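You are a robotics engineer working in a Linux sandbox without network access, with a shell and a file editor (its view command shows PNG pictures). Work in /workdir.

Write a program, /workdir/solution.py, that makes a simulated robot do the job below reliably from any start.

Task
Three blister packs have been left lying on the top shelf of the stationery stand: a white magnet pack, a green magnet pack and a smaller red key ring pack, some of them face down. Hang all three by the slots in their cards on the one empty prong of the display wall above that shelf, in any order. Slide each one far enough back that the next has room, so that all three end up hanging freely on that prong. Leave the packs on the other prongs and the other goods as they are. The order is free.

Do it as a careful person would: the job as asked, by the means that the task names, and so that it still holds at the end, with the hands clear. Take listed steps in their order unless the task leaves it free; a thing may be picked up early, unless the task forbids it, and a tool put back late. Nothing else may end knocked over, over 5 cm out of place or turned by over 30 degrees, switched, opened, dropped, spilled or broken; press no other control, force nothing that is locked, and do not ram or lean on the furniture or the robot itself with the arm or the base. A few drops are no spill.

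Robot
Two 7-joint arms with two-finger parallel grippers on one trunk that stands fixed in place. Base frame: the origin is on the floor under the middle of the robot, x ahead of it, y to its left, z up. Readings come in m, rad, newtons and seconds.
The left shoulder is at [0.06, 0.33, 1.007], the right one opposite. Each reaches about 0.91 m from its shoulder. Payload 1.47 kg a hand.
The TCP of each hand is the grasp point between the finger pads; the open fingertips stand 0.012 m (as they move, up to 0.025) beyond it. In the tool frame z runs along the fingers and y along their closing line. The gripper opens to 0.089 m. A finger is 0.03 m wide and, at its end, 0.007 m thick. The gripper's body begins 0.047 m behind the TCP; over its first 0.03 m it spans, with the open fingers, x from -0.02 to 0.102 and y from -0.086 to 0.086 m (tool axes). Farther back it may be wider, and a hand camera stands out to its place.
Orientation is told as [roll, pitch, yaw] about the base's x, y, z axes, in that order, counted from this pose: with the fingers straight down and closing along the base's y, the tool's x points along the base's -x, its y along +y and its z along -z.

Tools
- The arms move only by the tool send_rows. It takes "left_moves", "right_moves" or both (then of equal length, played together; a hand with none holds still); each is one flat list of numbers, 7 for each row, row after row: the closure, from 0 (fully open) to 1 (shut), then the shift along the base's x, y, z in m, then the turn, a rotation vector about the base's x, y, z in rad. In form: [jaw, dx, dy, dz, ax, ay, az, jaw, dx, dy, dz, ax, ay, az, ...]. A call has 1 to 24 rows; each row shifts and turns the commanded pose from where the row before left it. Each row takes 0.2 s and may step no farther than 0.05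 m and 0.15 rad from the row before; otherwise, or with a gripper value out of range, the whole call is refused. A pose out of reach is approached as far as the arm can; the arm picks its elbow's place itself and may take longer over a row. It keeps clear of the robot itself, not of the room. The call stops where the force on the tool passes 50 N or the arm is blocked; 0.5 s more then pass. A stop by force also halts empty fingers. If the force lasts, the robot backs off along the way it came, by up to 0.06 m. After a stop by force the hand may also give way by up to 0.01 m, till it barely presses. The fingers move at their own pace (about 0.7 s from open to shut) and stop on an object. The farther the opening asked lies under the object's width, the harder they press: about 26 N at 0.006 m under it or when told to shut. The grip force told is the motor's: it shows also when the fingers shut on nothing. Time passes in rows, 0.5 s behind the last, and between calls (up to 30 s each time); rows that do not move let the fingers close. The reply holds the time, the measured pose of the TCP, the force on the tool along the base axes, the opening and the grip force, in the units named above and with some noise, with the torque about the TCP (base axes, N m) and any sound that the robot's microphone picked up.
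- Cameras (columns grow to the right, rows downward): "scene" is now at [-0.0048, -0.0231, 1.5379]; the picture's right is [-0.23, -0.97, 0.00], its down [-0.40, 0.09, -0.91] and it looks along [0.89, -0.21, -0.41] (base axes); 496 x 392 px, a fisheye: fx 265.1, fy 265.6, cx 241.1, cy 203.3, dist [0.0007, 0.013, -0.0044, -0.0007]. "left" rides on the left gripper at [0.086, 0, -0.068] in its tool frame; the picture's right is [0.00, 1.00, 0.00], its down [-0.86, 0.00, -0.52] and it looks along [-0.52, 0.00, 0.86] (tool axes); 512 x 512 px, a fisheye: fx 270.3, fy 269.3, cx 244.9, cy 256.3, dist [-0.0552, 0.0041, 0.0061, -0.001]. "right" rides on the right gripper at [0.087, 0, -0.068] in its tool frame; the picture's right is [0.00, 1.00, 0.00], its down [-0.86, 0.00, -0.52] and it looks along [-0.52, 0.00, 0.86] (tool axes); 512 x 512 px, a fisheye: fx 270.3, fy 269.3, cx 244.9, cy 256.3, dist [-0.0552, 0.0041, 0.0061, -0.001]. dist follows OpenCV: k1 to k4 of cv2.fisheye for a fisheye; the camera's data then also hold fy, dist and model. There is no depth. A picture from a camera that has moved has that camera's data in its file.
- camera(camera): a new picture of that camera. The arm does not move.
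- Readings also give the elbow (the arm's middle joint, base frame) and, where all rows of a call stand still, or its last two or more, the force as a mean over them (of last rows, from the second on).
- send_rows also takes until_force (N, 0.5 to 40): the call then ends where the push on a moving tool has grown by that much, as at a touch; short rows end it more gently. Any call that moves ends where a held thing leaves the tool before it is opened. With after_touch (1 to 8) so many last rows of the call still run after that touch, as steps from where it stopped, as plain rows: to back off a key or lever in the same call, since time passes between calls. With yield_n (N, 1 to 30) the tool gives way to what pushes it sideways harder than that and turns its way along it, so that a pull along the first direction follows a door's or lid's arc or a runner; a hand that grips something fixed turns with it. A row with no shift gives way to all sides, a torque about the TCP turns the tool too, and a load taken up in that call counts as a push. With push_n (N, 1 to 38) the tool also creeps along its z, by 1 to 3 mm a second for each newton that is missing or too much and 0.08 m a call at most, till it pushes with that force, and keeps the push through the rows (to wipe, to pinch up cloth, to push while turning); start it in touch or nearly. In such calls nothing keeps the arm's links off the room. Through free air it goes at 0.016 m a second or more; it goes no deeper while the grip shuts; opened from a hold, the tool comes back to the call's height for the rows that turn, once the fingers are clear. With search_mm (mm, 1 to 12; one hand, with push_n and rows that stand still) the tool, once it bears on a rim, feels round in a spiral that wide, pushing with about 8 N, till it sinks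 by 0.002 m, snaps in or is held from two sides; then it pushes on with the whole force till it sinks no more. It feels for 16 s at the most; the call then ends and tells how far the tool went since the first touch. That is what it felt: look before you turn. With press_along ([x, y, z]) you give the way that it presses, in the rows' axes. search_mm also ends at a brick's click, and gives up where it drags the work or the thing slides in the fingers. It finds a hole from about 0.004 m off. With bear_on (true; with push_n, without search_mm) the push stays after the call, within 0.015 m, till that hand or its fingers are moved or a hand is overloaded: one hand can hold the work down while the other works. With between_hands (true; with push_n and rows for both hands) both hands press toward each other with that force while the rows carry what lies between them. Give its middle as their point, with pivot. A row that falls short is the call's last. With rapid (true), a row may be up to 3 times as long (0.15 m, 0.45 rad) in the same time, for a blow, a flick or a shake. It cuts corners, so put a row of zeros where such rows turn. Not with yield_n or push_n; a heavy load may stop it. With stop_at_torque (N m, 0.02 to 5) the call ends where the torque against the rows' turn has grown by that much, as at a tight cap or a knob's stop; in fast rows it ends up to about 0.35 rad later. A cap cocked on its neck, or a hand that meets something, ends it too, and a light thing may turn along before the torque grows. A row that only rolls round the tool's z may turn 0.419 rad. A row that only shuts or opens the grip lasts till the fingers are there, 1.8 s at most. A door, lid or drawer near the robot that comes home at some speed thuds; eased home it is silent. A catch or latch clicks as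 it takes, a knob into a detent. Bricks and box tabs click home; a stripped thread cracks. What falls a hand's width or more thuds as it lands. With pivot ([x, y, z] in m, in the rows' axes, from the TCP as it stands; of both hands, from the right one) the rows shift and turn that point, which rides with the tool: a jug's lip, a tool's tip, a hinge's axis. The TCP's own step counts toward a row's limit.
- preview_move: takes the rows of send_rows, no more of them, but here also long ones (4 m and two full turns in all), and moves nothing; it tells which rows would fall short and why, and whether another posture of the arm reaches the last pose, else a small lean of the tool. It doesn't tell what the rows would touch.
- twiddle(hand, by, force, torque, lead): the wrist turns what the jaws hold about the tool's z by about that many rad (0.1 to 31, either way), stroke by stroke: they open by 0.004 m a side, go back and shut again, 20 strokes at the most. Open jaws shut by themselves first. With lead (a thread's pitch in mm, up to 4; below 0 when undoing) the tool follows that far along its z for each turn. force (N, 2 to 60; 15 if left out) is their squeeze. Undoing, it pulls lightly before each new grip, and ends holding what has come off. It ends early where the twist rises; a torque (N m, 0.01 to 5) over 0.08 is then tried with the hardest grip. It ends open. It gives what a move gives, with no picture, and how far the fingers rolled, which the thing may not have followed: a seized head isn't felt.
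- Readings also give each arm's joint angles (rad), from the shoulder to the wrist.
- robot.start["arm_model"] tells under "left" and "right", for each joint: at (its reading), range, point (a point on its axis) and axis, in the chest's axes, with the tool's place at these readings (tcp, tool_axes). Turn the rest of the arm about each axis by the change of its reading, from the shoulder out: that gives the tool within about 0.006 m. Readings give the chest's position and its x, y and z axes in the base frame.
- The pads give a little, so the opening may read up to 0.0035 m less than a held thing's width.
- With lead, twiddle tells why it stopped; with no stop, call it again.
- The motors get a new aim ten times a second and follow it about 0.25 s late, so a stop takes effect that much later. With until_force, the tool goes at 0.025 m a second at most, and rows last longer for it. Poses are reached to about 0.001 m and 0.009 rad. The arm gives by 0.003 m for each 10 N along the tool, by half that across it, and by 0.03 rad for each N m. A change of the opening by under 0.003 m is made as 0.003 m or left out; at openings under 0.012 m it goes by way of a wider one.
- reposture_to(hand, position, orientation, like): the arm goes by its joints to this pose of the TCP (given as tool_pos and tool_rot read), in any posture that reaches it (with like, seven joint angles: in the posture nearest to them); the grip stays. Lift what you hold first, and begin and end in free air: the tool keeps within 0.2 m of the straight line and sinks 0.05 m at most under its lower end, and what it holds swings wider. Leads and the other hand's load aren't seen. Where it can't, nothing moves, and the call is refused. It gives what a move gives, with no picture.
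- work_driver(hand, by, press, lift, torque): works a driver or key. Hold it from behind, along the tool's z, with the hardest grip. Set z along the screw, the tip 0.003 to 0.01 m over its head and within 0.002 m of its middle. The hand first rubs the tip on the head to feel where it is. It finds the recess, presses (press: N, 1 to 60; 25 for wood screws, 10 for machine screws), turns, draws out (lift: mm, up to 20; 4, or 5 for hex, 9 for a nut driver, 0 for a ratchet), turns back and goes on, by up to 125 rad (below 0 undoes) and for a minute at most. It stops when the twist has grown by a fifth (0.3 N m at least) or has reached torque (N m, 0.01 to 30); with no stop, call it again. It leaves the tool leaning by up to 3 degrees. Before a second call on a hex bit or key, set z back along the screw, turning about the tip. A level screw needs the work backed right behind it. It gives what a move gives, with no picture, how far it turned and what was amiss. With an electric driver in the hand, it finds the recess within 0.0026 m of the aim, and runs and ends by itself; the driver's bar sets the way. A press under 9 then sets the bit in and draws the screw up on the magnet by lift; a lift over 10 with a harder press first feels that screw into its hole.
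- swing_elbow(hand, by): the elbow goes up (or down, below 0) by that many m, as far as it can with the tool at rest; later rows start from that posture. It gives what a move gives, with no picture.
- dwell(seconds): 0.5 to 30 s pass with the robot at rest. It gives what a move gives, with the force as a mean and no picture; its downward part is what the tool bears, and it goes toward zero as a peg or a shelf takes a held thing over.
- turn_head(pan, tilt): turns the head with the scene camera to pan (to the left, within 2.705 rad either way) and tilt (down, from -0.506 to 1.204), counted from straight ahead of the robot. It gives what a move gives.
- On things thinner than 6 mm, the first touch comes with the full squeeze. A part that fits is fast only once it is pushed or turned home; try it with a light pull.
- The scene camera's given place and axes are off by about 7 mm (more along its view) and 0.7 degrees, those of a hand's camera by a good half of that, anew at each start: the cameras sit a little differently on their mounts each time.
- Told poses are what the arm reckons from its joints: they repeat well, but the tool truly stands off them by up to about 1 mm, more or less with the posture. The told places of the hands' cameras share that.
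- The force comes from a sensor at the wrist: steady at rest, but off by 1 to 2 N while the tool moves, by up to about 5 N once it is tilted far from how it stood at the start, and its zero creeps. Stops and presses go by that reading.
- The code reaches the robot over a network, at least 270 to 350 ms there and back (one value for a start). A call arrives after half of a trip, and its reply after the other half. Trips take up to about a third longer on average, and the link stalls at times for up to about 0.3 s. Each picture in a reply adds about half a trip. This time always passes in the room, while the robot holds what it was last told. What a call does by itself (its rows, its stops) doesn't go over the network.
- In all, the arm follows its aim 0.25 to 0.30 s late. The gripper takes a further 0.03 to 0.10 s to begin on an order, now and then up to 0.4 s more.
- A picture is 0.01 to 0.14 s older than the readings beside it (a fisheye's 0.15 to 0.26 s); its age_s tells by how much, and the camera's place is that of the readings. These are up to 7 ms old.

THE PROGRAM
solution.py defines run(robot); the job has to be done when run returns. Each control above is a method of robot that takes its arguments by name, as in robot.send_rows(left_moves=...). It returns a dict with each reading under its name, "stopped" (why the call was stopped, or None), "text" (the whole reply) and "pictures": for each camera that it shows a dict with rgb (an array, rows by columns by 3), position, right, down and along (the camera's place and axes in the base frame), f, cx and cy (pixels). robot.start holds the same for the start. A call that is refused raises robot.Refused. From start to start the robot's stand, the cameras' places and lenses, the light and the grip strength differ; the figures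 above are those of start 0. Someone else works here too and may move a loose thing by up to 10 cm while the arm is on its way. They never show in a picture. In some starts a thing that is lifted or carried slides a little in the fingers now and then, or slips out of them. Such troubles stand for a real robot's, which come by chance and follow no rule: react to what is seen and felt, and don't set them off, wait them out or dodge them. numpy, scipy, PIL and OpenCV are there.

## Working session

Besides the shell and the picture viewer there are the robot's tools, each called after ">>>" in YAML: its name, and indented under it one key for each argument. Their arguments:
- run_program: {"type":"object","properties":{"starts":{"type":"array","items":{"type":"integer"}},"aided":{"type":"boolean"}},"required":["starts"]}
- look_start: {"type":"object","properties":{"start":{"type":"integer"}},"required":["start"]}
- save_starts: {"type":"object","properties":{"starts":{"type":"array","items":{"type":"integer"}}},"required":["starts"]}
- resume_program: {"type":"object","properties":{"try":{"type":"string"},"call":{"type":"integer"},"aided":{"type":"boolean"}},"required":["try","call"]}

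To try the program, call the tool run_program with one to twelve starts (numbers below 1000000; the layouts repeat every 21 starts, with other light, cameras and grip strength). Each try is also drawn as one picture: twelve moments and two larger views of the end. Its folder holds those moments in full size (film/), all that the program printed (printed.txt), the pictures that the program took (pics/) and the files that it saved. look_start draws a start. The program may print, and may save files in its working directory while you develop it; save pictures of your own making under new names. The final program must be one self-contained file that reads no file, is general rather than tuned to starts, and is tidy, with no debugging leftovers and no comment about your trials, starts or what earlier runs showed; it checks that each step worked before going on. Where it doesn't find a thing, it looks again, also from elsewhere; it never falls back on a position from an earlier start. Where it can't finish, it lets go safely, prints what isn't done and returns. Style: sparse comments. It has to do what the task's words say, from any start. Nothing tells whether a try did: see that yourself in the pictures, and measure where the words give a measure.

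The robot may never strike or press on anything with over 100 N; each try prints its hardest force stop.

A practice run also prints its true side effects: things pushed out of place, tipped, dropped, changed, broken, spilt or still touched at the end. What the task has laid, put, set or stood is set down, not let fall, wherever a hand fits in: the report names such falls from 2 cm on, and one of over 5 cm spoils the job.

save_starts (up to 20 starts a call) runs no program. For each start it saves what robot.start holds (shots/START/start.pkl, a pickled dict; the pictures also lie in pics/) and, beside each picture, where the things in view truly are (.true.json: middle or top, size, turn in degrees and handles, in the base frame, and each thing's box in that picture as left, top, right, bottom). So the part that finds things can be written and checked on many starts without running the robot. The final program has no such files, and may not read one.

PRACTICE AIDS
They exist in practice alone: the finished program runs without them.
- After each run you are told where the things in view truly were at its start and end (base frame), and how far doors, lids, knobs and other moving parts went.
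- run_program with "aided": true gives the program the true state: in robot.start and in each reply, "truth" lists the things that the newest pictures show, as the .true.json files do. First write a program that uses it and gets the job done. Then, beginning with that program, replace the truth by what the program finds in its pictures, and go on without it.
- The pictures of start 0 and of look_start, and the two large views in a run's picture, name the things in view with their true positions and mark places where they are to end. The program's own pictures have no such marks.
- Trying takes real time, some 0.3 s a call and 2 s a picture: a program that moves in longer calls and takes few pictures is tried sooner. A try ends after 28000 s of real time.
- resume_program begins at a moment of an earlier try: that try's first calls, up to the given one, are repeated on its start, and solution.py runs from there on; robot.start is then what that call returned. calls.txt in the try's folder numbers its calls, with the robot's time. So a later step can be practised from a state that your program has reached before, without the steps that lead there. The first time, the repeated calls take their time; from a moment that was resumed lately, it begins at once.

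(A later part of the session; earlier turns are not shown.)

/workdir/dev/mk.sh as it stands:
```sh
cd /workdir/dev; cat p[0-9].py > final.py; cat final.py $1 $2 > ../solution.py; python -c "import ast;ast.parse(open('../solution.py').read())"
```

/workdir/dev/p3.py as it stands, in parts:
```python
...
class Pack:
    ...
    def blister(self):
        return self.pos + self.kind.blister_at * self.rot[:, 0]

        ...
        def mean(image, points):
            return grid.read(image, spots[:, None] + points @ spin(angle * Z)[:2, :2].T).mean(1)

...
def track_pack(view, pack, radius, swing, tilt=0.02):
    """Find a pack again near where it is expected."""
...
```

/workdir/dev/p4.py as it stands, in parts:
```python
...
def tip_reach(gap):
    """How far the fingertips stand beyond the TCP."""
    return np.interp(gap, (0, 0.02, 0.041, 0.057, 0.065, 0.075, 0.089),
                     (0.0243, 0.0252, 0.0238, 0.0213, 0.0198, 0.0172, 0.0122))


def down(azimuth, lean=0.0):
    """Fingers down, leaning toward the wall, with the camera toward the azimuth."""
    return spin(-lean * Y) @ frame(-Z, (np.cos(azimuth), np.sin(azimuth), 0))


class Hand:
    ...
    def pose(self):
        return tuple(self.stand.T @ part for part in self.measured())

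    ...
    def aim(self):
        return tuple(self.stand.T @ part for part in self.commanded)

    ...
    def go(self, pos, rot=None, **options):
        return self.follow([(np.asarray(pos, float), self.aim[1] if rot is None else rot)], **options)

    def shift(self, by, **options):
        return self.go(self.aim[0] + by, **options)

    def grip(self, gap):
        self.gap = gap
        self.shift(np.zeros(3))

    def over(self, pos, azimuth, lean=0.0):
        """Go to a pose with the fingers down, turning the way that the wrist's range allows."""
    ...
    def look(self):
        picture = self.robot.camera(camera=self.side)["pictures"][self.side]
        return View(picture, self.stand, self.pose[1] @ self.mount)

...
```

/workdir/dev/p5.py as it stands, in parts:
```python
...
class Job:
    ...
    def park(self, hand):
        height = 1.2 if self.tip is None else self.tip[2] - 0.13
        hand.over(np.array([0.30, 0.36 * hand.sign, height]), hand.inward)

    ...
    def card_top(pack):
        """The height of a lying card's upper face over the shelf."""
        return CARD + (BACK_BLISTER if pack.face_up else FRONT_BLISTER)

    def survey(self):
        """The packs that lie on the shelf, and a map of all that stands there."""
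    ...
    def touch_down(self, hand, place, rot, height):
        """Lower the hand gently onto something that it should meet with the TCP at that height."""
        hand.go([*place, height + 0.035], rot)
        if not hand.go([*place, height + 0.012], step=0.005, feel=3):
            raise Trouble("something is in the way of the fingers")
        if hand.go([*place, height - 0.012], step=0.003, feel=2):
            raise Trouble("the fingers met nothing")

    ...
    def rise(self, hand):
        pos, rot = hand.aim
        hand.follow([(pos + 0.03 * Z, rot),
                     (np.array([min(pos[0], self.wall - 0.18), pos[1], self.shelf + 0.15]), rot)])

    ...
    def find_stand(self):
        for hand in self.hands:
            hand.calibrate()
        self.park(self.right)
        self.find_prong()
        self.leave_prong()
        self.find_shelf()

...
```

>>> run_program:
  starts: [200,201,202,203,204,205,206,207,208,209,210,211]

```text
start 200: the program ran to its end; ended at 445 s after 225 calls; force stops 0; side effects: none; picture: runs/026_start200/film.png
truly, at the start (base frame, m): magnet pack middle [0.61, 0.23, 0.785], turned 180.0 degrees; empty shop hook top [0.72, 0.0, 1.24], turned -90.0 degrees; magnet pack middle [0.58, -0.108, 0.785], turned 180.0 degrees; key ring pack middle [0.58, -0.268, 0.785], turned 180.0 degrees; twine pack middle [0.699, 0.162, 1.402], turned -90.0 degrees; eraser pack middle [0.699, -0.163, 1.402], turned -90.0 degrees; padlock pack middle [0.699, 0.0, 1.402], turned -90.0 degrees; binder clip pack middle [0.699, 0.162, 1.162], turned -90.0 degrees; key tag pack middle [0.699, -0.163, 1.162], turned -90.0 degrees
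truly, at the end (base frame, m): magnet pack middle [0.691, -0.002, 1.162], turned -90.0 degrees; empty shop hook top [0.72, 0.0, 1.24], turned -90.0 degrees; magnet pack middle [0.718, -0.002, 1.162], turned -90.0 degrees; key ring pack middle [0.743, -0.001, 1.192], turned -90.0 degrees; sticky notes middle [0.524, -0.396, 0.805], turned -87.0 degrees; sticky notes middle [0.524, -0.396, 0.795], turned -87.0 degrees; sticky notes middle [0.525, 0.363, 0.795], turned -93.0 degrees; sticky notes middle [0.524, 0.267, 0.805], turned -86.0 degrees; sticky notes middle [0.524, -0.396, 0.785], turned -87.0 degrees; sticky notes middle [0.525, 0.363, 0.785], turned -93.0 degrees; sticky notes middle [0.524, 0.267, 0.795], turned -86.0 degrees; sticky notes middle [0.525, 0.459, 0.795], turned -93.0 degrees; binder clip pack middle [0.698, -0.325, 1.162], turned -90.0 degrees; sticky notes middle [0.524, 0.267, 0.785], turned -86.0 degrees; key tag pack middle [0.699, 0.325, 1.162], turned -90.0 degrees; sticky notes middle [0.525, 0.459, 0.785], turned -93.0 degrees
Setback: the green magnet pack is not where it should be
The green magnet pack hangs on the prong.
The white magnet pack hangs on the prong.
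The red key ring pack hangs on the prong.

start 201: the program ran to its end; ended at 386 s after 198 calls; force stops 0; side effects: none; picture: runs/026_start201/film.png
truly, at the start (base frame, m): magnet pack middle [0.56, 0.28, 0.785], turned 180.0 degrees; empty shop hook top [0.67, 0.05, 1.24], turned -90.0 degrees; magnet pack middle [0.53, -0.058, 0.785], turned 180.0 degrees; key ring pack middle [0.53, -0.218, 0.785], turned 180.0 degrees; eraser pack middle [0.649, -0.113, 1.402], turned -90.0 degrees; padlock pack middle [0.649, 0.05, 1.402], turned -90.0 degrees; twine pack middle [0.649, 0.212, 1.402], turned -90.0 degrees; key tag pack middle [0.649, -0.113, 1.162], turned -90.0 degrees; binder clip pack middle [0.649, 0.212, 1.162], turned -90.0 degrees; padlock pack middle [0.679, 0.05, 1.402], turned -90.0 degrees; binder clip pack middle [0.648, -0.275, 1.162], turned -90.0 degrees; binder clip pack middle [0.679, 0.212, 1.162], turned -90.0 degrees; eraser pack middle [0.649, 0.375, 1.402], turned -90.0 degrees; binder clip pack middle [0.678, -0.275, 1.162], turned -90.0 degrees
truly, at the end (base frame, m): magnet pack middle [0.644, 0.05, 1.162], turned -90.0 degrees; empty shop hook top [0.67, 0.05, 1.24], turned -90.0 degrees; magnet pack middle [0.691, 0.05, 1.162], turned -90.0 degrees; key ring pack middle [0.668, 0.051, 1.192], turned -90.0 degrees; key tag pack middle [0.649, 0.375, 1.162], turned -90.0 degrees; sticky notes middle [0.474, -0.346, 0.805], turned -87.0 degrees; sticky notes middle [0.474, 0.317, 0.805], turned -87.0 degrees; magnet pack middle [0.648, -0.438, 1.162], turned -90.0 degrees; sticky notes middle [0.474, -0.346, 0.795], turned -87.0 degrees; binder clip pack middle [0.648, -0.275, 1.162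], turned -90.0 degrees; sticky notes middle [0.474, 0.317, 0.795], turned -86.0 degrees; sticky notes middle [0.475, 0.413, 0.795], turned -93.0 degrees; sticky notes middle [0.474, -0.346, 0.785], turned -87.0 degrees; sticky notes middle [0.474, 0.317, 0.785], turned -87.0 degrees; sticky notes middle [0.475, 0.413, 0.785], turned -93.0 degrees; binder clip pack middle [0.649, 0.212, 1.162], turned -90.0 degrees
The green magnet pack hangs on the prong.
The white magnet pack hangs on the prong.
The red key ring pack hangs on the prong.

start 202: the program ran to its end; ended at 371 s after 199 calls; force stops 0; side effects: none; picture: runs/026_start202/film.png
truly, at the start (base frame, m): magnet pack middle [0.61, 0.23, 0.785], turned 180.0 degrees; empty shop hook top [0.72, 0.0, 1.24], turned -90.0 degrees; magnet pack middle [0.58, -0.108, 0.785], turned 180.0 degrees; key ring pack middle [0.58, -0.268, 0.785], turned 180.0 degrees; twine pack middle [0.699, 0.162, 1.402], turned -90.0 degrees; eraser pack middle [0.699, -0.163, 1.402], turned -90.0 degrees; padlock pack middle [0.699, 0.0, 1.402], turned -90.0 degrees; binder clip pack middle [0.699, 0.162, 1.162], turned -90.0 degrees; key tag pack middle [0.699, -0.163, 1.162], turned -90.0 degrees
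truly, at the end (base frame, m): magnet pack middle [0.688, -0.001, 1.162], turned -90.0 degrees; empty shop hook top [0.72, 0.0, 1.24], turned -90.0 degrees; magnet pack middle [0.739, -0.001, 1.162], turned -90.0 degrees; key ring pack middle [0.716, -0.001, 1.192], turned -90.0 degrees; sticky notes middle [0.524, -0.396, 0.805], turned -87.0 degrees; sticky notes middle [0.525, 0.363, 0.795], turned -93.0 degrees; sticky notes middle [0.524, -0.396, 0.795], turned -87.0 degrees; sticky notes middle [0.524, 0.267, 0.805], turned -86.0 degrees; sticky notes middle [0.525, 0.363, 0.785], turned -93.0 degrees; sticky notes middle [0.524, -0.396, 0.785], turned -87.0 degrees; sticky notes middle [0.524, 0.267, 0.795], turned -86.0 degrees; sticky notes middle [0.525, 0.459, 0.795], turned -93.0 degrees; binder clip pack middle [0.698, -0.325, 1.162], turned -90.0 degrees; key tag pack middle [0.699, 0.325, 1.162], turned -90.0 degrees; sticky notes middle [0.524, 0.267, 0.785], turned -86.0 degrees; sticky notes middle [0.525, 0.459, 0.785], turned -93.0 degrees
The green magnet pack hangs on the prong.
The white magnet pack hangs on the prong.
The red key ring pack hangs on the prong.

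start 203: the program ran to its end; ended at 373 s after 196 calls; force stops 0; side effects: none; picture: runs/026_start203/film.png
truly, at the start (base frame, m): magnet pack middle [0.61, 0.23, 0.785], turned 180.0 degrees; empty shop hook top [0.72, 0.0, 1.24], turned -90.0 degrees; magnet pack middle [0.58, -0.108, 0.785], turned 180.0 degrees; key ring pack middle [0.58, -0.268, 0.785], turned 180.0 degrees; padlock pack middle [0.699, 0.0, 1.402], turned -90.0 degrees; eraser pack middle [0.699, -0.163, 1.402], turned -90.0 degrees; binder clip pack middle [0.699, 0.162, 1.162], turned -90.0 degrees; key tag pack middle [0.699, -0.163, 1.162], turned -90.0 degrees; padlock pack middle [0.729, 0.0, 1.402], turned -90.0 degrees
truly, at the end (base frame, m): magnet pack middle [0.693, 0.0, 1.162], turned -90.0 degrees; empty shop hook top [0.72, 0.0, 1.24], turned -90.0 degrees; magnet pack middle [0.742, -0.001, 1.162], turned -90.0 degrees; key ring pack middle [0.718, 0.0, 1.192], turned -90.0 degrees; sticky notes middle [0.524, -0.396, 0.805], turned -87.0 degrees; sticky notes middle [0.525, 0.363, 0.795], turned -93.0 degrees; sticky notes middle [0.524, -0.396, 0.795], turned -87.0 degrees; sticky notes middle [0.524, 0.267, 0.805], turned -86.0 degrees; sticky notes middle [0.525, 0.363, 0.785], turned -93.0 degrees; sticky notes middle [0.524, 0.267, 0.795], turned -86.0 degrees; sticky notes middle [0.524, -0.396, 0.785], turned -87.0 degrees; sticky notes middle [0.525, 0.459, 0.795], turned -93.0 degrees; binder clip pack middle [0.698, -0.325, 1.162], turned -90.0 degrees; key tag pack middle [0.699, 0.325, 1.162], turned -90.0 degrees; sticky notes middle [0.524, 0.267, 0.785], turned -86.0 degrees; sticky notes middle [0.525, 0.459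, 0.785], turned -93.0 degrees
The green magnet pack hangs on the prong.
The white magnet pack hangs on the prong.
The red key ring pack hangs on the prong.

start 204: the program ran to its end; ended at 380 s after 199 calls; force stops 0; side effects: none; picture: runs/026_start204/film.png
truly, at the start (base frame, m): magnet pack middle [0.61, 0.23, 0.785], turned 180.0 degrees; magnet pack middle [0.58, -0.108, 0.785], turned 180.0 degrees; key ring pack middle [0.58, -0.268, 0.785], turned 180.0 degrees; padlock pack middle [0.699, 0.0, 1.402], turned -90.0 degrees; eraser pack middle [0.699, -0.163, 1.402], turned -90.0 degrees; binder clip pack middle [0.699, 0.162, 1.162], turned -90.0 degrees; key tag pack middle [0.699, -0.163, 1.162], turned -90.0 degrees
truly, at the end (base frame, m): magnet pack middle [0.691, 0.0, 1.162], turned -90.0 degrees; empty shop hook top [0.72, 0.0, 1.24], turned -90.0 degrees; magnet pack middle [0.74, 0.0, 1.162], turned -90.0 degrees; key ring pack middle [0.717, 0.001, 1.192], turned -90.0 degrees; sticky notes middle [0.524, -0.396, 0.805], turned -87.0 degrees; sticky notes middle [0.524, -0.396, 0.795], turned -87.0 degrees; sticky notes middle [0.525, 0.363, 0.795], turned -93.0 degrees; sticky notes middle [0.524, 0.267, 0.805], turned -86.0 degrees; sticky notes middle [0.524, -0.396, 0.785], turned -87.0 degrees; sticky notes middle [0.525, 0.363, 0.785], turned -93.0 degrees; sticky notes middle [0.524, 0.267, 0.795], turned -86.0 degrees; sticky notes middle [0.525, 0.459, 0.795], turned -93.0 degrees; binder clip pack middle [0.698, -0.325, 1.162], turned -90.0 degrees; key tag pack middle [0.699, 0.325, 1.162], turned -90.0 degrees; sticky notes middle [0.524, 0.267, 0.785], turned -86.0 degrees; sticky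 notes middle [0.525, 0.459, 0.785], turned -93.0 degrees
The green magnet pack hangs on the prong.
The white magnet pack hangs on the prong.
The red key ring pack hangs on the prong.

start 205: the program ran to its end; ended at 418 s after 212 calls; force stops 0; side effects: none; picture: runs/026_start205/film.png
truly, at the start (base frame, m): magnet pack middle [0.61, 0.23, 0.785], turned 180.0 degrees; empty shop hook top [0.72, 0.0, 1.24], turned -90.0 degrees; magnet pack middle [0.58, -0.108, 0.785], turned 180.0 degrees; key ring pack middle [0.58, -0.268, 0.785], turned 180.0 degrees; twine pack middle [0.699, 0.162, 1.402], turned -90.0 degrees; padlock pack middle [0.699, 0.0, 1.402], turned -90.0 degrees; eraser pack middle [0.699, -0.163, 1.402], turned -90.0 degrees; binder clip pack middle [0.699, 0.162, 1.162], turned -90.0 degrees; key tag pack middle [0.699, -0.163, 1.162], turned -90.0 degrees
truly, at the end (base frame, m): magnet pack middle [0.695, 0.0, 1.162], turned -90.0 degrees; empty shop hook top [0.72, 0.0, 1.24], turned -90.0 degrees; magnet pack middle [0.741, -0.002, 1.162], turned -90.0 degrees; key ring pack middle [0.72, 0.0, 1.192], turned -90.0 degrees; sticky notes middle [0.524, -0.396, 0.805], turned -87.0 degrees; sticky notes middle [0.525, 0.363, 0.795], turned -93.0 degrees; sticky notes middle [0.524, -0.396, 0.795], turned -87.0 degrees; sticky notes middle [0.524, 0.267, 0.805], turned -86.0 degrees; sticky notes middle [0.525, 0.363, 0.785], turned -93.0 degrees; sticky notes middle [0.524, -0.396, 0.785], turned -87.0 degrees; sticky notes middle [0.524, 0.267, 0.795], turned -86.0 degrees; sticky notes middle [0.525, 0.459, 0.795], turned -93.0 degrees; binder clip pack middle [0.698, -0.325, 1.162], turned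 -90.0 degrees; sticky notes middle [0.524, 0.267, 0.785], turned -86.0 degrees; key tag pack middle [0.699, 0.325, 1.162], turned -90.0 degrees; sticky notes middle [0.525, 0.459, 0.785], turned -93.0 degrees
Setback: the red key ring pack is not where it should be
The green magnet pack hangs on the prong.
The white magnet pack hangs on the prong.
The red key ring pack hangs on the prong.

start 206: the program ran to its end; ended at 438 s after 232 calls; force stops 0; side effects: none; picture: runs/026_start206/film.png
truly, at the start (base frame, m): magnet pack middle [0.61, 0.231, 0.785], turned -180.0 degrees; empty shop hook top [0.72, 0.0, 1.24], turned -90.0 degrees; magnet pack middle [0.58, -0.108, 0.785], turned -180.0 degrees; key ring pack middle [0.58, -0.268, 0.785], turned -180.0 degrees; twine pack middle [0.699, 0.162, 1.402], turned -90.0 degrees; padlock pack middle [0.699, 0.0, 1.402], turned -90.0 degrees; eraser pack middle [0.699, -0.162, 1.402], turned -90.0 degrees; binder clip pack middle [0.699, 0.162, 1.162], turned -90.0 degrees; key tag pack middle [0.699, -0.162, 1.162], turned -90.0 degrees
truly, at the end (base frame, m): magnet pack middle [0.741, 0.0, 1.162], turned -90.0 degrees; empty shop hook top [0.72, 0.0, 1.24], turned -90.0 degrees; magnet pack middle [0.715, -0.001, 1.162], turned -90.0 degrees; key ring pack middle [0.691, 0.0, 1.192], turned -90.0 degrees; sticky notes middle [0.524, -0.396, 0.805], turned -87.0 degrees; sticky notes middle [0.525, 0.363, 0.795], turned -93.0 degrees; sticky notes middle [0.524, -0.396, 0.795], turned -87.0 degrees; sticky notes middle [0.524, 0.267, 0.805], turned -86.0 degrees; sticky notes middle [0.525, 0.363, 0.785], turned -93.0 degrees; sticky notes middle [0.524, -0.396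, 0.785], turned -87.0 degrees; sticky notes middle [0.524, 0.267, 0.795], turned -86.0 degrees; sticky notes middle [0.524, 0.459, 0.795], turned -93.0 degrees; binder clip pack middle [0.699, -0.325, 1.162], turned -90.0 degrees; key tag pack middle [0.699, 0.325, 1.162], turned -90.0 degrees; sticky notes middle [0.524, 0.267, 0.785], turned -86.0 degrees; sticky notes middle [0.524, 0.459, 0.785], turned -93.0 degrees
Setback: the green magnet pack is not where it should be
Setback: the green magnet pack is not seen hanging
The green magnet pack hangs on the prong.
The white magnet pack hangs on the prong.
The red key ring pack hangs on the prong.

start 207: the program ran to its end; ended at 537 s after 284 calls; force stops 0; side effects: none; picture: runs/026_start207/film.png
truly, at the start (base frame, m): magnet pack middle [0.61, 0.23, 0.785], turned 180.0 degrees; empty shop hook top [0.72, 0.0, 1.24], turned -90.0 degrees; magnet pack middle [0.58, -0.108, 0.785], turned 180.0 degrees; key ring pack middle [0.58, -0.268, 0.785], turned 180.0 degrees; twine pack middle [0.699, 0.162, 1.402], turned -90.0 degrees; eraser pack middle [0.699, -0.163, 1.402], turned -90.0 degrees; padlock pack middle [0.699, 0.0, 1.402], turned -90.0 degrees; binder clip pack middle [0.699, 0.162, 1.162], turned -90.0 degrees
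truly, at the end (base frame, m): magnet pack middle [0.684, 0.0, 1.162], turned -90.0 degrees; empty shop hook top [0.72, 0.0, 1.24], turned -90.0 degrees; magnet pack middle [0.713, 0.0, 1.162], turned -90.0 degrees; key ring pack middle [0.741, 0.0, 1.192], turned -90.0 degrees; sticky notes middle [0.524, -0.396, 0.805], turned -87.0 degrees; sticky notes middle [0.525, 0.363, 0.795], turned -93.0 degrees; sticky notes middle [0.524, -0.396, 0.795], turned -87.0 degrees; sticky notes middle [0.524, 0.267, 0.805], turned -86.0 degrees; sticky notes middle [0.525, 0.363, 0.785], turned -93.0 degrees; sticky notes middle [0.524, -0.396, 0.785], turned -87.0 degrees; sticky notes middle [0.524, 0.267, 0.795], turned -86.0 degrees; sticky notes middle [0.525, 0.459, 0.795], turned -93.0 degrees; binder clip pack middle [0.698, -0.325, 1.162], turned -90.0 degrees; key tag pack middle [0.699, 0.325, 1.162], turned -90.0 degrees; sticky notes middle [0.524, 0.267, 0.785], turned -86.0 degrees; sticky notes middle [0.525, 0.459, 0.785], turned -93.0 degrees
Setback: the green magnet pack is not where it should be
Setback: right arm: stopped in row 16 (right hand): the held thing left the tool; the commanded pose is now the measured one
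Setback: the green magnet pack is not seen hanging
The green magnet pack hangs on the prong.
The white magnet pack hangs on the prong.
The red key ring pack hangs on the prong.

start 208: the program ran to its end; ended at 393 s after 197 calls; force stops 0; side effects: none; picture: runs/026_start208/film.png
truly, at the start (base frame, m): magnet pack middle [0.61, 0.23, 0.785], turned 180.0 degrees; empty shop hook top [0.72, 0.0, 1.24], turned -90.0 degrees; magnet pack middle [0.58, -0.108, 0.785], turned 180.0 degrees; key ring pack middle [0.58, -0.268, 0.785], turned 180.0 degrees; twine pack middle [0.699, 0.162, 1.402], turned -90.0 degrees; padlock pack middle [0.699, 0.0, 1.402], turned -90.0 degrees; eraser pack middle [0.699, -0.163, 1.402], turned -90.0 degrees; binder clip pack middle [0.699, 0.162, 1.162], turned -90.0 degrees; key tag pack middle [0.699, -0.163, 1.162], turned -90.0 degrees
truly, at the end (base frame, m): magnet pack middle [0.695, 0.001, 1.162], turned -90.0 degrees; empty shop hook top [0.72, 0.0, 1.24], turned -90.0 degrees; magnet pack middle [0.741, 0.0, 1.162], turned -90.0 degrees; key ring pack middle [0.72, -0.001, 1.192], turned -90.0 degrees; sticky notes middle [0.524, -0.396, 0.805], turned -87.0 degrees; sticky notes middle [0.525, 0.363, 0.795], turned -93.0 degrees; sticky notes middle [0.524, -0.396, 0.795], turned -87.0 degrees; sticky notes middle [0.524, 0.267, 0.805], turned -86.0 degrees; sticky notes middle [0.525, 0.363, 0.785], turned -93.0 degrees; sticky notes middle [0.524, -0.396, 0.785], turned -87.0 degrees; sticky notes middle [0.524, 0.267, 0.795], turned -86.0 degrees; sticky notes middle [0.525, 0.459, 0.795], turned -93.0 degrees; binder clip pack middle [0.698, -0.325, 1.162], turned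 -90.0 degrees; key tag pack middle [0.699, 0.325, 1.162], turned -90.0 degrees; sticky notes middle [0.524, 0.267, 0.785], turned -86.0 degrees; sticky notes middle [0.525, 0.459, 0.785], turned -93.0 degrees
The green magnet pack hangs on the prong.
The white magnet pack hangs on the prong.
The red key ring pack hangs on the prong.

start 209: the program ran to its end; ended at 540 s after 296 calls; force stops 0; side effects: none; picture: runs/026_start209/film.png
truly, at the start (base frame, m): magnet pack middle [0.61, 0.23, 0.785], turned 180.0 degrees; empty shop hook top [0.72, 0.0, 1.24], turned -90.0 degrees; magnet pack middle [0.58, -0.108, 0.785], turned 180.0 degrees; key ring pack middle [0.58, -0.268, 0.785], turned 180.0 degrees; twine pack middle [0.699, 0.162, 1.402], turned -90.0 degrees; padlock pack middle [0.699, 0.0, 1.402], turned -90.0 degrees; eraser pack middle [0.699, -0.163, 1.402], turned -90.0 degrees; binder clip pack middle [0.699, 0.162, 1.162], turned -90.0 degrees; key tag pack middle [0.699, -0.163, 1.162], turned -90.0 degrees
truly, at the end (base frame, m): magnet pack middle [0.688, -0.001, 1.162], turned -90.0 degrees; empty shop hook top [0.72, 0.0, 1.24], turned -90.0 degrees; magnet pack middle [0.739, 0.0, 1.162], turned -90.0 degrees; key ring pack middle [0.712, -0.001, 1.192], turned -90.0 degrees; sticky notes middle [0.524, -0.396, 0.805], turned -87.0 degrees; sticky notes middle [0.525, 0.363, 0.795], turned -93.0 degrees; sticky notes middle [0.524, -0.396, 0.795], turned -87.0 degrees; sticky notes middle [0.524, 0.267, 0.805], turned -86.0 degrees; sticky notes middle [0.525, 0.363, 0.785], turned -93.0 degrees; sticky notes middle [0.524, -0.396, 0.785], turned -87.0 degrees; sticky notes middle [0.524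, 0.267, 0.795], turned -86.0 degrees; sticky notes middle [0.525, 0.459, 0.795], turned -93.0 degrees; key tag pack middle [0.699, 0.325, 1.162], turned -90.0 degrees; binder clip pack middle [0.698, -0.325, 1.162], turned -90.0 degrees; sticky notes middle [0.524, 0.267, 0.785], turned -86.0 degrees; sticky notes middle [0.525, 0.459, 0.785], turned -93.0 degrees
Setback: right arm: stopped in row 8 (right hand): the held thing left the tool; the commanded pose is now the measured one
Setback: the red key ring pack is not seen hanging
Setback: right arm: stopped in row 21 (right hand): the held thing left the tool; the commanded pose is now the measured one
Setback: the red key ring pack is not seen hanging
The green magnet pack hangs on the prong.
The white magnet pack hangs on the prong.
The red key ring pack hangs on the prong.

start 210: the program ran to its end; ended at 411 s after 218 calls; force stops 1, the hardest at 50 N; side effects: none; picture: runs/026_start210/film.png
truly, at the start (base frame, m): magnet pack middle [0.56, 0.23, 0.785], turned 180.0 degrees; empty shop hook top [0.67, 0.0, 1.24], turned -90.0 degrees; magnet pack middle [0.53, -0.108, 0.785], turned 180.0 degrees; key ring pack middle [0.53, -0.268, 0.785], turned 180.0 degrees; twine pack middle [0.649, 0.162, 1.402], turned -90.0 degrees; padlock pack middle [0.649, 0.0, 1.402], turned -90.0 degrees; eraser pack middle [0.649, -0.163, 1.402], turned -90.0 degrees; binder clip pack middle [0.649, 0.162, 1.162], turned -90.0 degrees; binder clip pack middle [0.679, 0.162, 1.162], turned -90.0 degrees; twine pack middle [0.648, -0.325, 1.402], turned -90.0 degrees; key tag pack middle [0.649, -0.163, 1.162], turned -90.0 degrees; eraser pack middle [0.649, 0.325, 1.402], turned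 -90.0 degrees; key tag pack middle [0.649, 0.325, 1.162], turned -90.0 degrees; binder clip pack middle [0.648, -0.325, 1.162], turned -90.0 degrees
truly, at the end (base frame, m): magnet pack middle [0.643, 0.001, 1.162], turned -90.0 degrees; empty shop hook top [0.67, 0.0, 1.24], turned -90.0 degrees; magnet pack middle [0.691, 0.0, 1.162], turned -90.0 degrees; key ring pack middle [0.669, 0.0, 1.192], turned -90.0 degrees; key tag pack middle [0.649, 0.325, 1.162], turned -90.0 degrees; sticky notes middle [0.474, -0.396, 0.805], turned -87.0 degrees; binder clip pack middle [0.648, -0.325, 1.162], turned -90.0 degrees; sticky notes middle [0.475, 0.363, 0.795], turned -93.0 degrees; sticky notes middle [0.474, 0.267, 0.805], turned -86.0 degrees; sticky notes middle [0.474, -0.396, 0.795], turned -87.0 degrees; sticky notes middle [0.475, 0.363, 0.785], turned -93.0 degrees; sticky notes middle [0.474, 0.267, 0.795], turned -86.0 degrees; sticky notes middle [0.474, -0.396, 0.785], turned -87.0 degrees; magnet pack middle [0.649, 0.487, 1.162], turned -90.0 degrees; sticky notes middle [0.475, 0.459, 0.795], turned -93.0 degrees; magnet pack middle [0.648, -0.488, 1.162], turned -90.0 degrees
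Setback: right arm: stopped in row 1 (right hand): the force on the tool passed its limit at 50 N (the readings are from after the stop); the commanded pose is now the measured one
The green magnet pack hangs on the prong.
The white magnet pack hangs on the prong.
The red key ring pack hangs on the prong.

start 211: the program ran to its end; ended at 458 s after 238 calls; force stops 0; side effects: none; picture: runs/026_start211/film.png
truly, at the start (base frame, m): magnet pack middle [0.56, 0.28, 0.785], turned 180.0 degrees; empty shop hook top [0.67, 0.05, 1.24], turned -90.0 degrees; magnet pack middle [0.53, -0.058, 0.785], turned 180.0 degrees; key ring pack middle [0.53, -0.218, 0.785], turned 180.0 degrees; eraser pack middle [0.649, -0.113, 1.402], turned -90.0 degrees; twine pack middle [0.649, 0.212, 1.402], turned -90.0 degrees; padlock pack middle [0.649, 0.05, 1.402], turned -90.0 degrees; key tag pack middle [0.649, -0.113, 1.162], turned -90.0 degrees; twine pack middle [0.648, -0.275, 1.402], turned -90.0 degrees; binder clip pack middle [0.649, 0.212, 1.162], turned -90.0 degrees; padlock pack middle [0.679, 0.05, 1.402], turned -90.0 degrees; binder clip pack middle [0.648, -0.275, 1.162], turned -90.0 degrees; binder clip pack middle [0.679, 0.212, 1.162], turned -90.0 degrees; eraser pack middle [0.649, 0.375, 1.402], turned -90.0 degrees; binder clip pack middle [0.678, -0.275, 1.162], turned -90.0 degrees
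truly, at the end (base frame, m): magnet pack middle [0.636, 0.05, 1.162], turned -90.0 degrees; empty shop hook top [0.67, 0.05, 1.24], turned -90.0 degrees; magnet pack middle [0.688, 0.05, 1.162], turned -90.0 degrees; key ring pack middle [0.665, 0.049, 1.192], turned -90.0 degrees; key tag pack middle [0.649, 0.375, 1.162], turned -90.0 degrees; sticky notes middle [0.474, -0.346, 0.805], turned -87.0 degrees; sticky notes middle [0.474, 0.317, 0.805], turned -86.0 degrees; magnet pack middle [0.648, -0.438, 1.162], turned -90.0 degrees; binder clip pack middle [0.648, -0.275, 1.162], turned -90.0 degrees; sticky notes middle [0.474, -0.346, 0.795], turned -87.0 degrees; sticky notes middle [0.474, 0.317, 0.795], turned -86.0 degrees; sticky notes middle [0.475, 0.413, 0.795], turned -93.0 degrees; sticky notes middle [0.474, -0.346, 0.785], turned -87.0 degrees; sticky notes middle [0.474, 0.317, 0.785], turned -86.0 degrees; sticky notes middle [0.475, 0.413, 0.785], turned -93.0 degrees; binder clip pack middle [0.649, 0.212, 1.162], turned -90.0 degrees
Setback: right arm: stopped in row 21 (right hand): the held thing left the tool; the commanded pose is now the measured one
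Setback: the red key ring pack is not seen hanging
The green magnet pack hangs on the prong.
The white magnet pack hangs on the prong.
The red key ring pack hangs on the prong.
```

```bash
cd /workdir/runs; for r in 026_start210 026_start208; do echo $r; sed -n '26,62p' $r/calls.txt | awk '{printf "%s:%s:%s ", $1,$2,substr($4,1,4)}'; echo; done; echo; sed -n '86,125p' 026_start210/calls.txt | awk '{printf "%s:%s:%s ", $1,$2,substr($4,1,4)}'
```

```text
026_start210
26:35.9:came 27:40.7:send 28:41.0:came 29:42.2:send 30:42.5:came 31:49.4:send 32:50.9:send 33:52.5:send 34:52.9:came 35:54.5:send 36:56.5:send 37:58.2:send 38:58.7:came 39:60.0:send 40:61.2:send 41:62.5:send 42:63.8:send 43:68.2:send 44:68.5:came 45:70.0:send 46:70.5:came 47:72.4:send 48:74.0:send 49:74.4:came 50:75.7:send 51:77.2:send 52:80.1:repo 53:82.0:send 54:85.1:send 55:85.4:came 56:86.7:send 57:89.4:send 58:91.0:send 59:91.3:came 60:94.8:send 61:97.4:send 62:98.7:send 
026_start208
26:40.7:came 27:49.6:send 28:51.2:send 29:52.8:send 30:53.3:came 31:54.8:send 32:56.9:send 33:59.0:send 34:59.4:came 35:60.6:send 36:61.9:send 37:63.2:send 38:65.1:send 39:69.6:send 40:70.0:came 41:71.5:send 42:71.9:came 43:73.8:send 44:75.5:send 45:75.8:came 46:77.2:send 47:78.7:send 48:81.8:repo 49:83.7:send 50:87.5:send 51:88.0:came 52:89.3:send 53:92.0:send 54:93.5:send 55:93.9:came 56:97.5:send 57:100.2:send 58:101.7:send 59:103.7:send 60:109.5:send 61:112.7:send 62:113.0:came 

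86:147.3:came 87:156.1:send 88:158.0:send 89:159.5:send 90:159.8:came 91:161.2:send 92:163.1:send 93:165.2:send 94:165.5:came 95:166.8:send 96:168.1:send 97:169.4:send 98:170.4:send 99:171.7:send 100:173.4:send 101:175.3:send 102:175.6:came 103:178.3:send 104:178.6:came 105:185.6:send 106:188.9:send 107:190.5:send 108:190.9:came 109:192.4:send 110:194.4:send 111:196.6:send 112:196.9:came 113:198.1:send 114:199.5:send 115:200.8:send 116:202.6:send 117:208.3:send 118:208.6:came 119:210.3:send 120:210.6:came 121:212.5:send 122:215.1:send 123:215.4:came 124:216.7:send 125:219.9:send 
```

View /workdir/runs/026_start210/film.png

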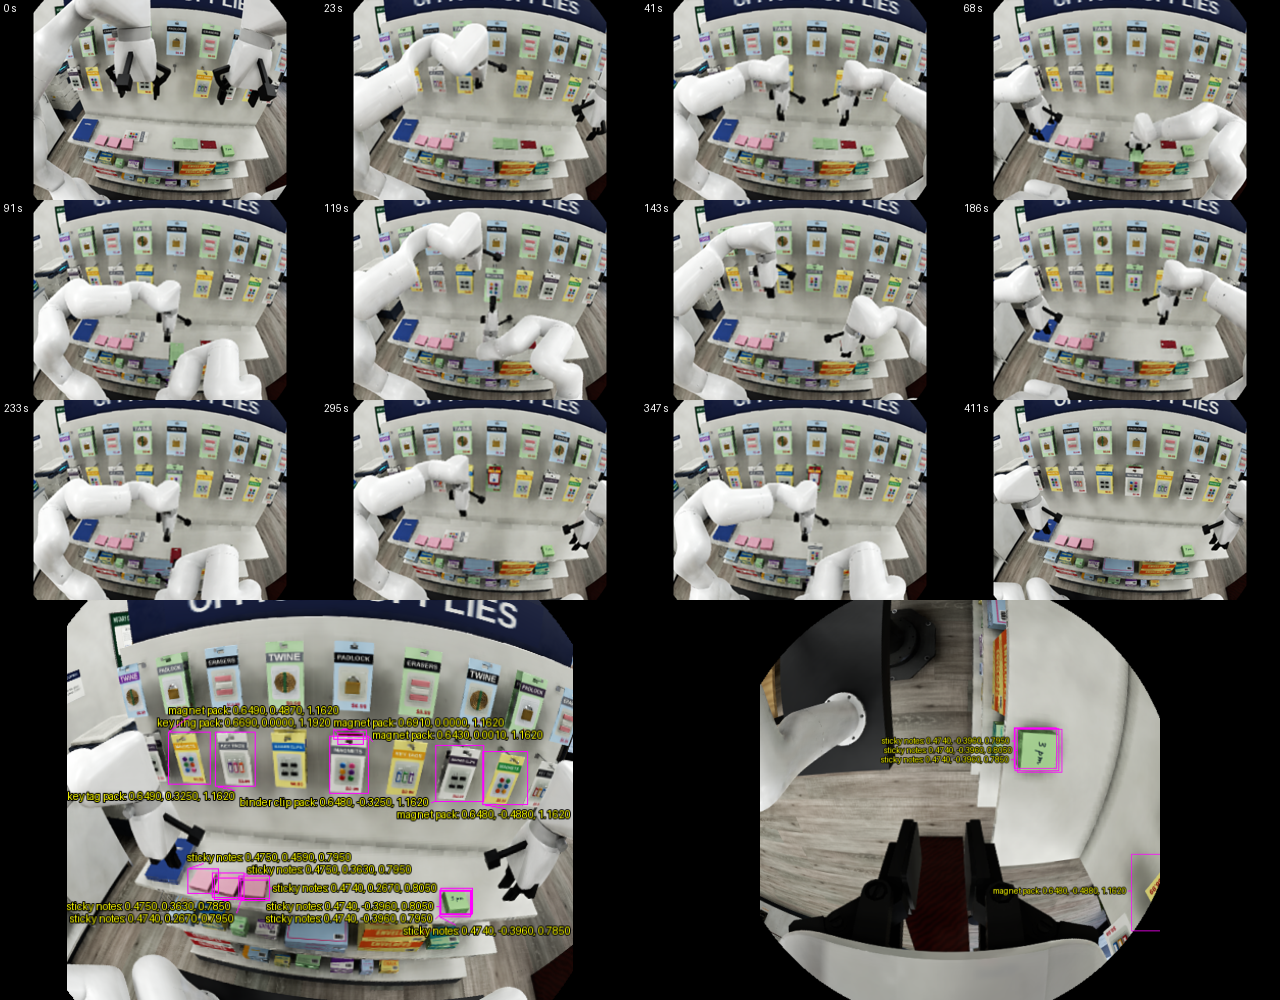

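```bash
cd /workdir/dev && cat > x8.py <<'E'
def run(robot):
    j=Job(robot);j.find_stand();packs,_,_=j.survey();h=j.right;j.park(j.left)
    rng=np.random.default_rng(1);out=open('grip.txt','w')
    for pack in [p for p in packs if not p.face_up]:
        size=pack.kind.blister[1];az=pack.yaw;h.gap=size+.014
        h.over(np.array([*pack.blister[:2],j.shelf+.2]),az);h.go([*pack.blister[:2],j.shelf+.11])
        seen=track_pack(h.look(),pack,.12,.3);lift=j.card_top(seen)+tip_reach(h.gap)
        h.go([*seen.blister[:2],j.shelf+.11],down(seen.yaw));seen=track_pack(h.look(),seen,.12,.3)
        j.touch_down(h,seen.blister[:2],down(seen.yaw),j.shelf+lift);shelf=h.pose[0][2]-lift
        for t in range(40):
            v=t%4
            if v==0: off=rng.uniform(.0005,.002)*(-1)**(t//4)
            try:
                seen=track_pack(h.look(),seen,.04,.16)
                R=down(seen.yaw);p=seen.blister[:2]+off*R[:2,1]
                h.go([*p,shelf+j.card_top(seen)+tip_reach(size+.005)+.001],R)
                h.grip(size+.005);h.shift(-(.003 if v<2 else .002)*Z,step=.002)
                f0=h.reply['right_wrist_force'][2]
                if v%2==0: h.grip(size-.004)
                else:
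                    for g in (.0019,-.0012,-.0043): h.grip(size+g)
                res='w %.1f F %.1f %.1f'%(1000*(h.width-size),f0,h.reply['right_wrist_force'][2])
                h.shift(.004*(-1)**t*R[:,1]);res+=' w2 %.1f'%(1000*(h.width-size))
            except Trouble as e: res='STOP '+str(e)[:70]
            print(pack.kind.colour,v,'%.1f'%(1000*off),res,file=out,flush=True)
            try:
                h.grip(size+.014);h.go([*h.aim[0][:2],shelf+lift+.003])
            except Trouble: pass
        j.rise(h)
E
sh mk.sh x8.py
```

```text
(no output)
```

>>> run_program:
  starts: [210,103]

```text
start 210: the program ran to its end; ended at 938 s after 769 calls; force stops 0; side effects: none; picture: runs/027_start210/film.png
truly, at the start (base frame, m): magnet pack middle [0.56, 0.23, 0.785], turned 180.0 degrees; empty shop hook top [0.67, 0.0, 1.24], turned -90.0 degrees; magnet pack middle [0.53, -0.108, 0.785], turned 180.0 degrees; key ring pack middle [0.53, -0.268, 0.785], turned 180.0 degrees; twine pack middle [0.649, 0.162, 1.402], turned -90.0 degrees; padlock pack middle [0.649, 0.0, 1.402], turned -90.0 degrees; eraser pack middle [0.649, -0.163, 1.402], turned -90.0 degrees; binder clip pack middle [0.649, 0.162, 1.162], turned -90.0 degrees; binder clip pack middle [0.679, 0.162, 1.162], turned -90.0 degrees; twine pack middle [0.648, -0.325, 1.402], turned -90.0 degrees; key tag pack middle [0.649, -0.163, 1.162], turned -90.0 degrees; eraser pack middle [0.649, 0.325, 1.402], turned -90.0 degrees; key tag pack middle [0.649, 0.325, 1.162], turned -90.0 degrees; binder clip pack middle [0.648, -0.325, 1.162], turned -90.0 degrees
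truly, at the end (base frame, m): magnet pack middle [0.56, 0.23, 0.785], turned 180.0 degrees; empty shop hook top [0.67, 0.0, 1.24], turned -90.0 degrees; magnet pack middle [0.568, -0.104, 0.785], turned -178.0 degrees; key ring pack middle [0.57, -0.268, 0.785], turned 160.0 degrees; sticky notes middle [0.474, -0.396, 0.805], turned -87.0 degrees; sticky notes middle [0.474, -0.396, 0.795], turned -87.0 degrees; sticky notes middle [0.474, -0.396, 0.785], turned -87.0 degrees; binder clip pack middle [0.648, -0.325, 1.162], turned -90.0 degrees; binder clip pack middle [0.678, -0.325, 1.162], turned -90.0 degrees; key tag pack middle [0.649, -0.163, 1.162], turned -90.0 degrees; envelope box middle [0.497, -0.231, 0.61], turned -89.0 degrees; magnet pack middle [0.648, -0.488, 1.162], turned -90.0 degrees; key tag pack middle [0.649, 0.325, 1.162], turned -90.0 degrees; sticky notes middle [0.475, 0.363, 0.795], turned -93.0 degrees; sticky notes middle [0.474, 0.267, 0.805], turned -86.0 degrees; sticky notes middle [0.475, 0.363, 0.785], turned -93.0 degrees

start 103: the program ran to its end; ended at 924 s after 765 calls; force stops 0; side effects: none; picture: runs/027_start103/film.png
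truly, at the start (base frame, m): magnet pack middle [0.61, 0.23, 0.785], turned 180.0 degrees; empty shop hook top [0.72, 0.0, 1.24], turned -90.0 degrees; magnet pack middle [0.58, -0.108, 0.785], turned 180.0 degrees; key ring pack middle [0.58, -0.268, 0.785], turned 180.0 degrees; twine pack middle [0.699, 0.162, 1.402], turned -90.0 degrees; eraser pack middle [0.699, -0.163, 1.402], turned -90.0 degrees; padlock pack middle [0.699, 0.0, 1.402], turned -90.0 degrees; binder clip pack middle [0.699, 0.162, 1.162], turned -90.0 degrees; key tag pack middle [0.699, -0.163, 1.162], turned -90.0 degrees
truly, at the end (base frame, m): magnet pack middle [0.61, 0.23, 0.785], turned 180.0 degrees; empty shop hook top [0.72, 0.0, 1.24], turned -90.0 degrees; magnet pack middle [0.599, -0.097, 0.785], turned 178.0 degrees; key ring pack middle [0.546, -0.275, 0.785], turned -166.0 degrees; sticky notes middle [0.524, -0.396, 0.805], turned -87.0 degrees; sticky notes middle [0.524, -0.396, 0.795], turned -87.0 degrees; sticky notes middle [0.524, -0.396, 0.785], turned -87.0 degrees; binder clip pack middle [0.698, -0.325, 1.162], turned -90.0 degrees; binder clip pack middle [0.728, -0.325, 1.162], turned -90.0 degrees; key tag pack middle [0.699, -0.163, 1.162], turned -90.0 degrees; envelope box middle [0.547, -0.231, 0.61], turned -89.0 degrees; magnet pack middle [0.698, -0.488, 1.162], turned -90.0 degrees; sticky notes middle [0.525, 0.363, 0.795], turned -93.0 degrees; sticky notes middle [0.524, 0.267, 0.805], turned -86.0 degrees; sticky notes middle [0.525, 0.363, 0.785], turned -93.0 degrees; sticky notes middle [0.524, 0.267, 0.795], turned -86.0 degrees
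```

```bash
cd /workdir/dev; sh mk.sh; cat > t91.py <<'E'
import glob,sys,numpy as np,collections
for f in sorted(glob.glob('/workdir/runs/%s_*/grip.txt'%sys.argv[1])):
    D=collections.defaultdict(list)
    for l in open(f):
        s=l.split();D[s[0],s[1]].append(s)
    for k in sorted(D):
        ok=[s for s in D[k] if s[3]=='w' and abs(float(s[4]))<2.5 and abs(float(s[-1]))<2.5]
        bad=[(s[2],s[4] if s[3]=='w' else ' '.join(s[-3:])) for s in D[k] if s not in ok]
        print(f.split('/')[3],k,len(ok),'/',len(D[k]),'F',np.round(np.mean([[float(s[6]),float(s[7])] for s in ok],0),1),bad)
E
python t91.py 027
```

```text
027_start103 ('green', '0') 10 / 10 F [3.3 6.3] []
027_start103 ('green', '1') 8 / 10 F [3.2 4.6] [('-1.9', '-2.5'), ('-1.9', '-3.1')]
027_start103 ('green', '2') 9 / 10 F [2.2 4.1] [('-1.9', '-3.1')]
027_start103 ('green', '3') 8 / 10 F [2.1 4. ] [('-1.9', '-3.8'), ('-1.9', 'left the tool')]
027_start103 ('red', '0') 10 / 10 F [3.5 5.2] []
027_start103 ('red', '1') 10 / 10 F [3.1 5. ] []
027_start103 ('red', '2') 9 / 10 F [2.2 3.4] [('-1.2', '0.5')]
027_start103 ('red', '3') 10 / 10 F [1.9 4. ] []
027_start210 ('green', '0') 10 / 10 F [3.4 5.4] []
027_start210 ('green', '1') 10 / 10 F [3.6 5.2] []
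027_start210 ('green', '2') 10 / 10 F [2.4 4.2] []
027_start210 ('green', '3') 9 / 10 F [2.4 4.4] [('1.7', '-2.8')]
027_start210 ('red', '0') 10 / 10 F [3.8 5.1] []
027_start210 ('red', '1') 10 / 10 F [3.8 5.7] []
027_start210 ('red', '2') 10 / 10 F [2.5 3.8] []
027_start210 ('red', '3') 10 / 10 F [2.7 4.2] []
```

```bash
cd /workdir; cmp dev/keep_v4.py solution.py && echo "solution.py is the clean build"; grep -nE "open\(|pickle|truth|_say" solution.py; grep -n "#" solution.py | cut -c1-130
```

```text
solution.py is the clean build
21:# ---------------------------------------------------------------- geometry and pictures
170:# ---------------------------------------------------------------- the hand and the prong
172:# Outline of the open fingers as the hand camera sees it: start, end and a point inside.
181:# The prong's frame lies at the front of its tip, level with the top of its bar.
239:# ---------------------------------------------------------------- the packs
397:# ---------------------------------------------------------------- the arms
524:# ---------------------------------------------------------------- the job
536:# The way over the upturned tip: the slot's middle (x, z) in the prong's frame and the card's lean.
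585:    # ------------------------------------------------------------ looking
656:    # ------------------------------------------------------------ sliding a pack to the edge
752:            # The fingertips come forward as they shut, so most of that is done just clear of the card.
813:    # ------------------------------------------------------------ hanging a pack
1046:    # ------------------------------------------------------------ the whole of it
```

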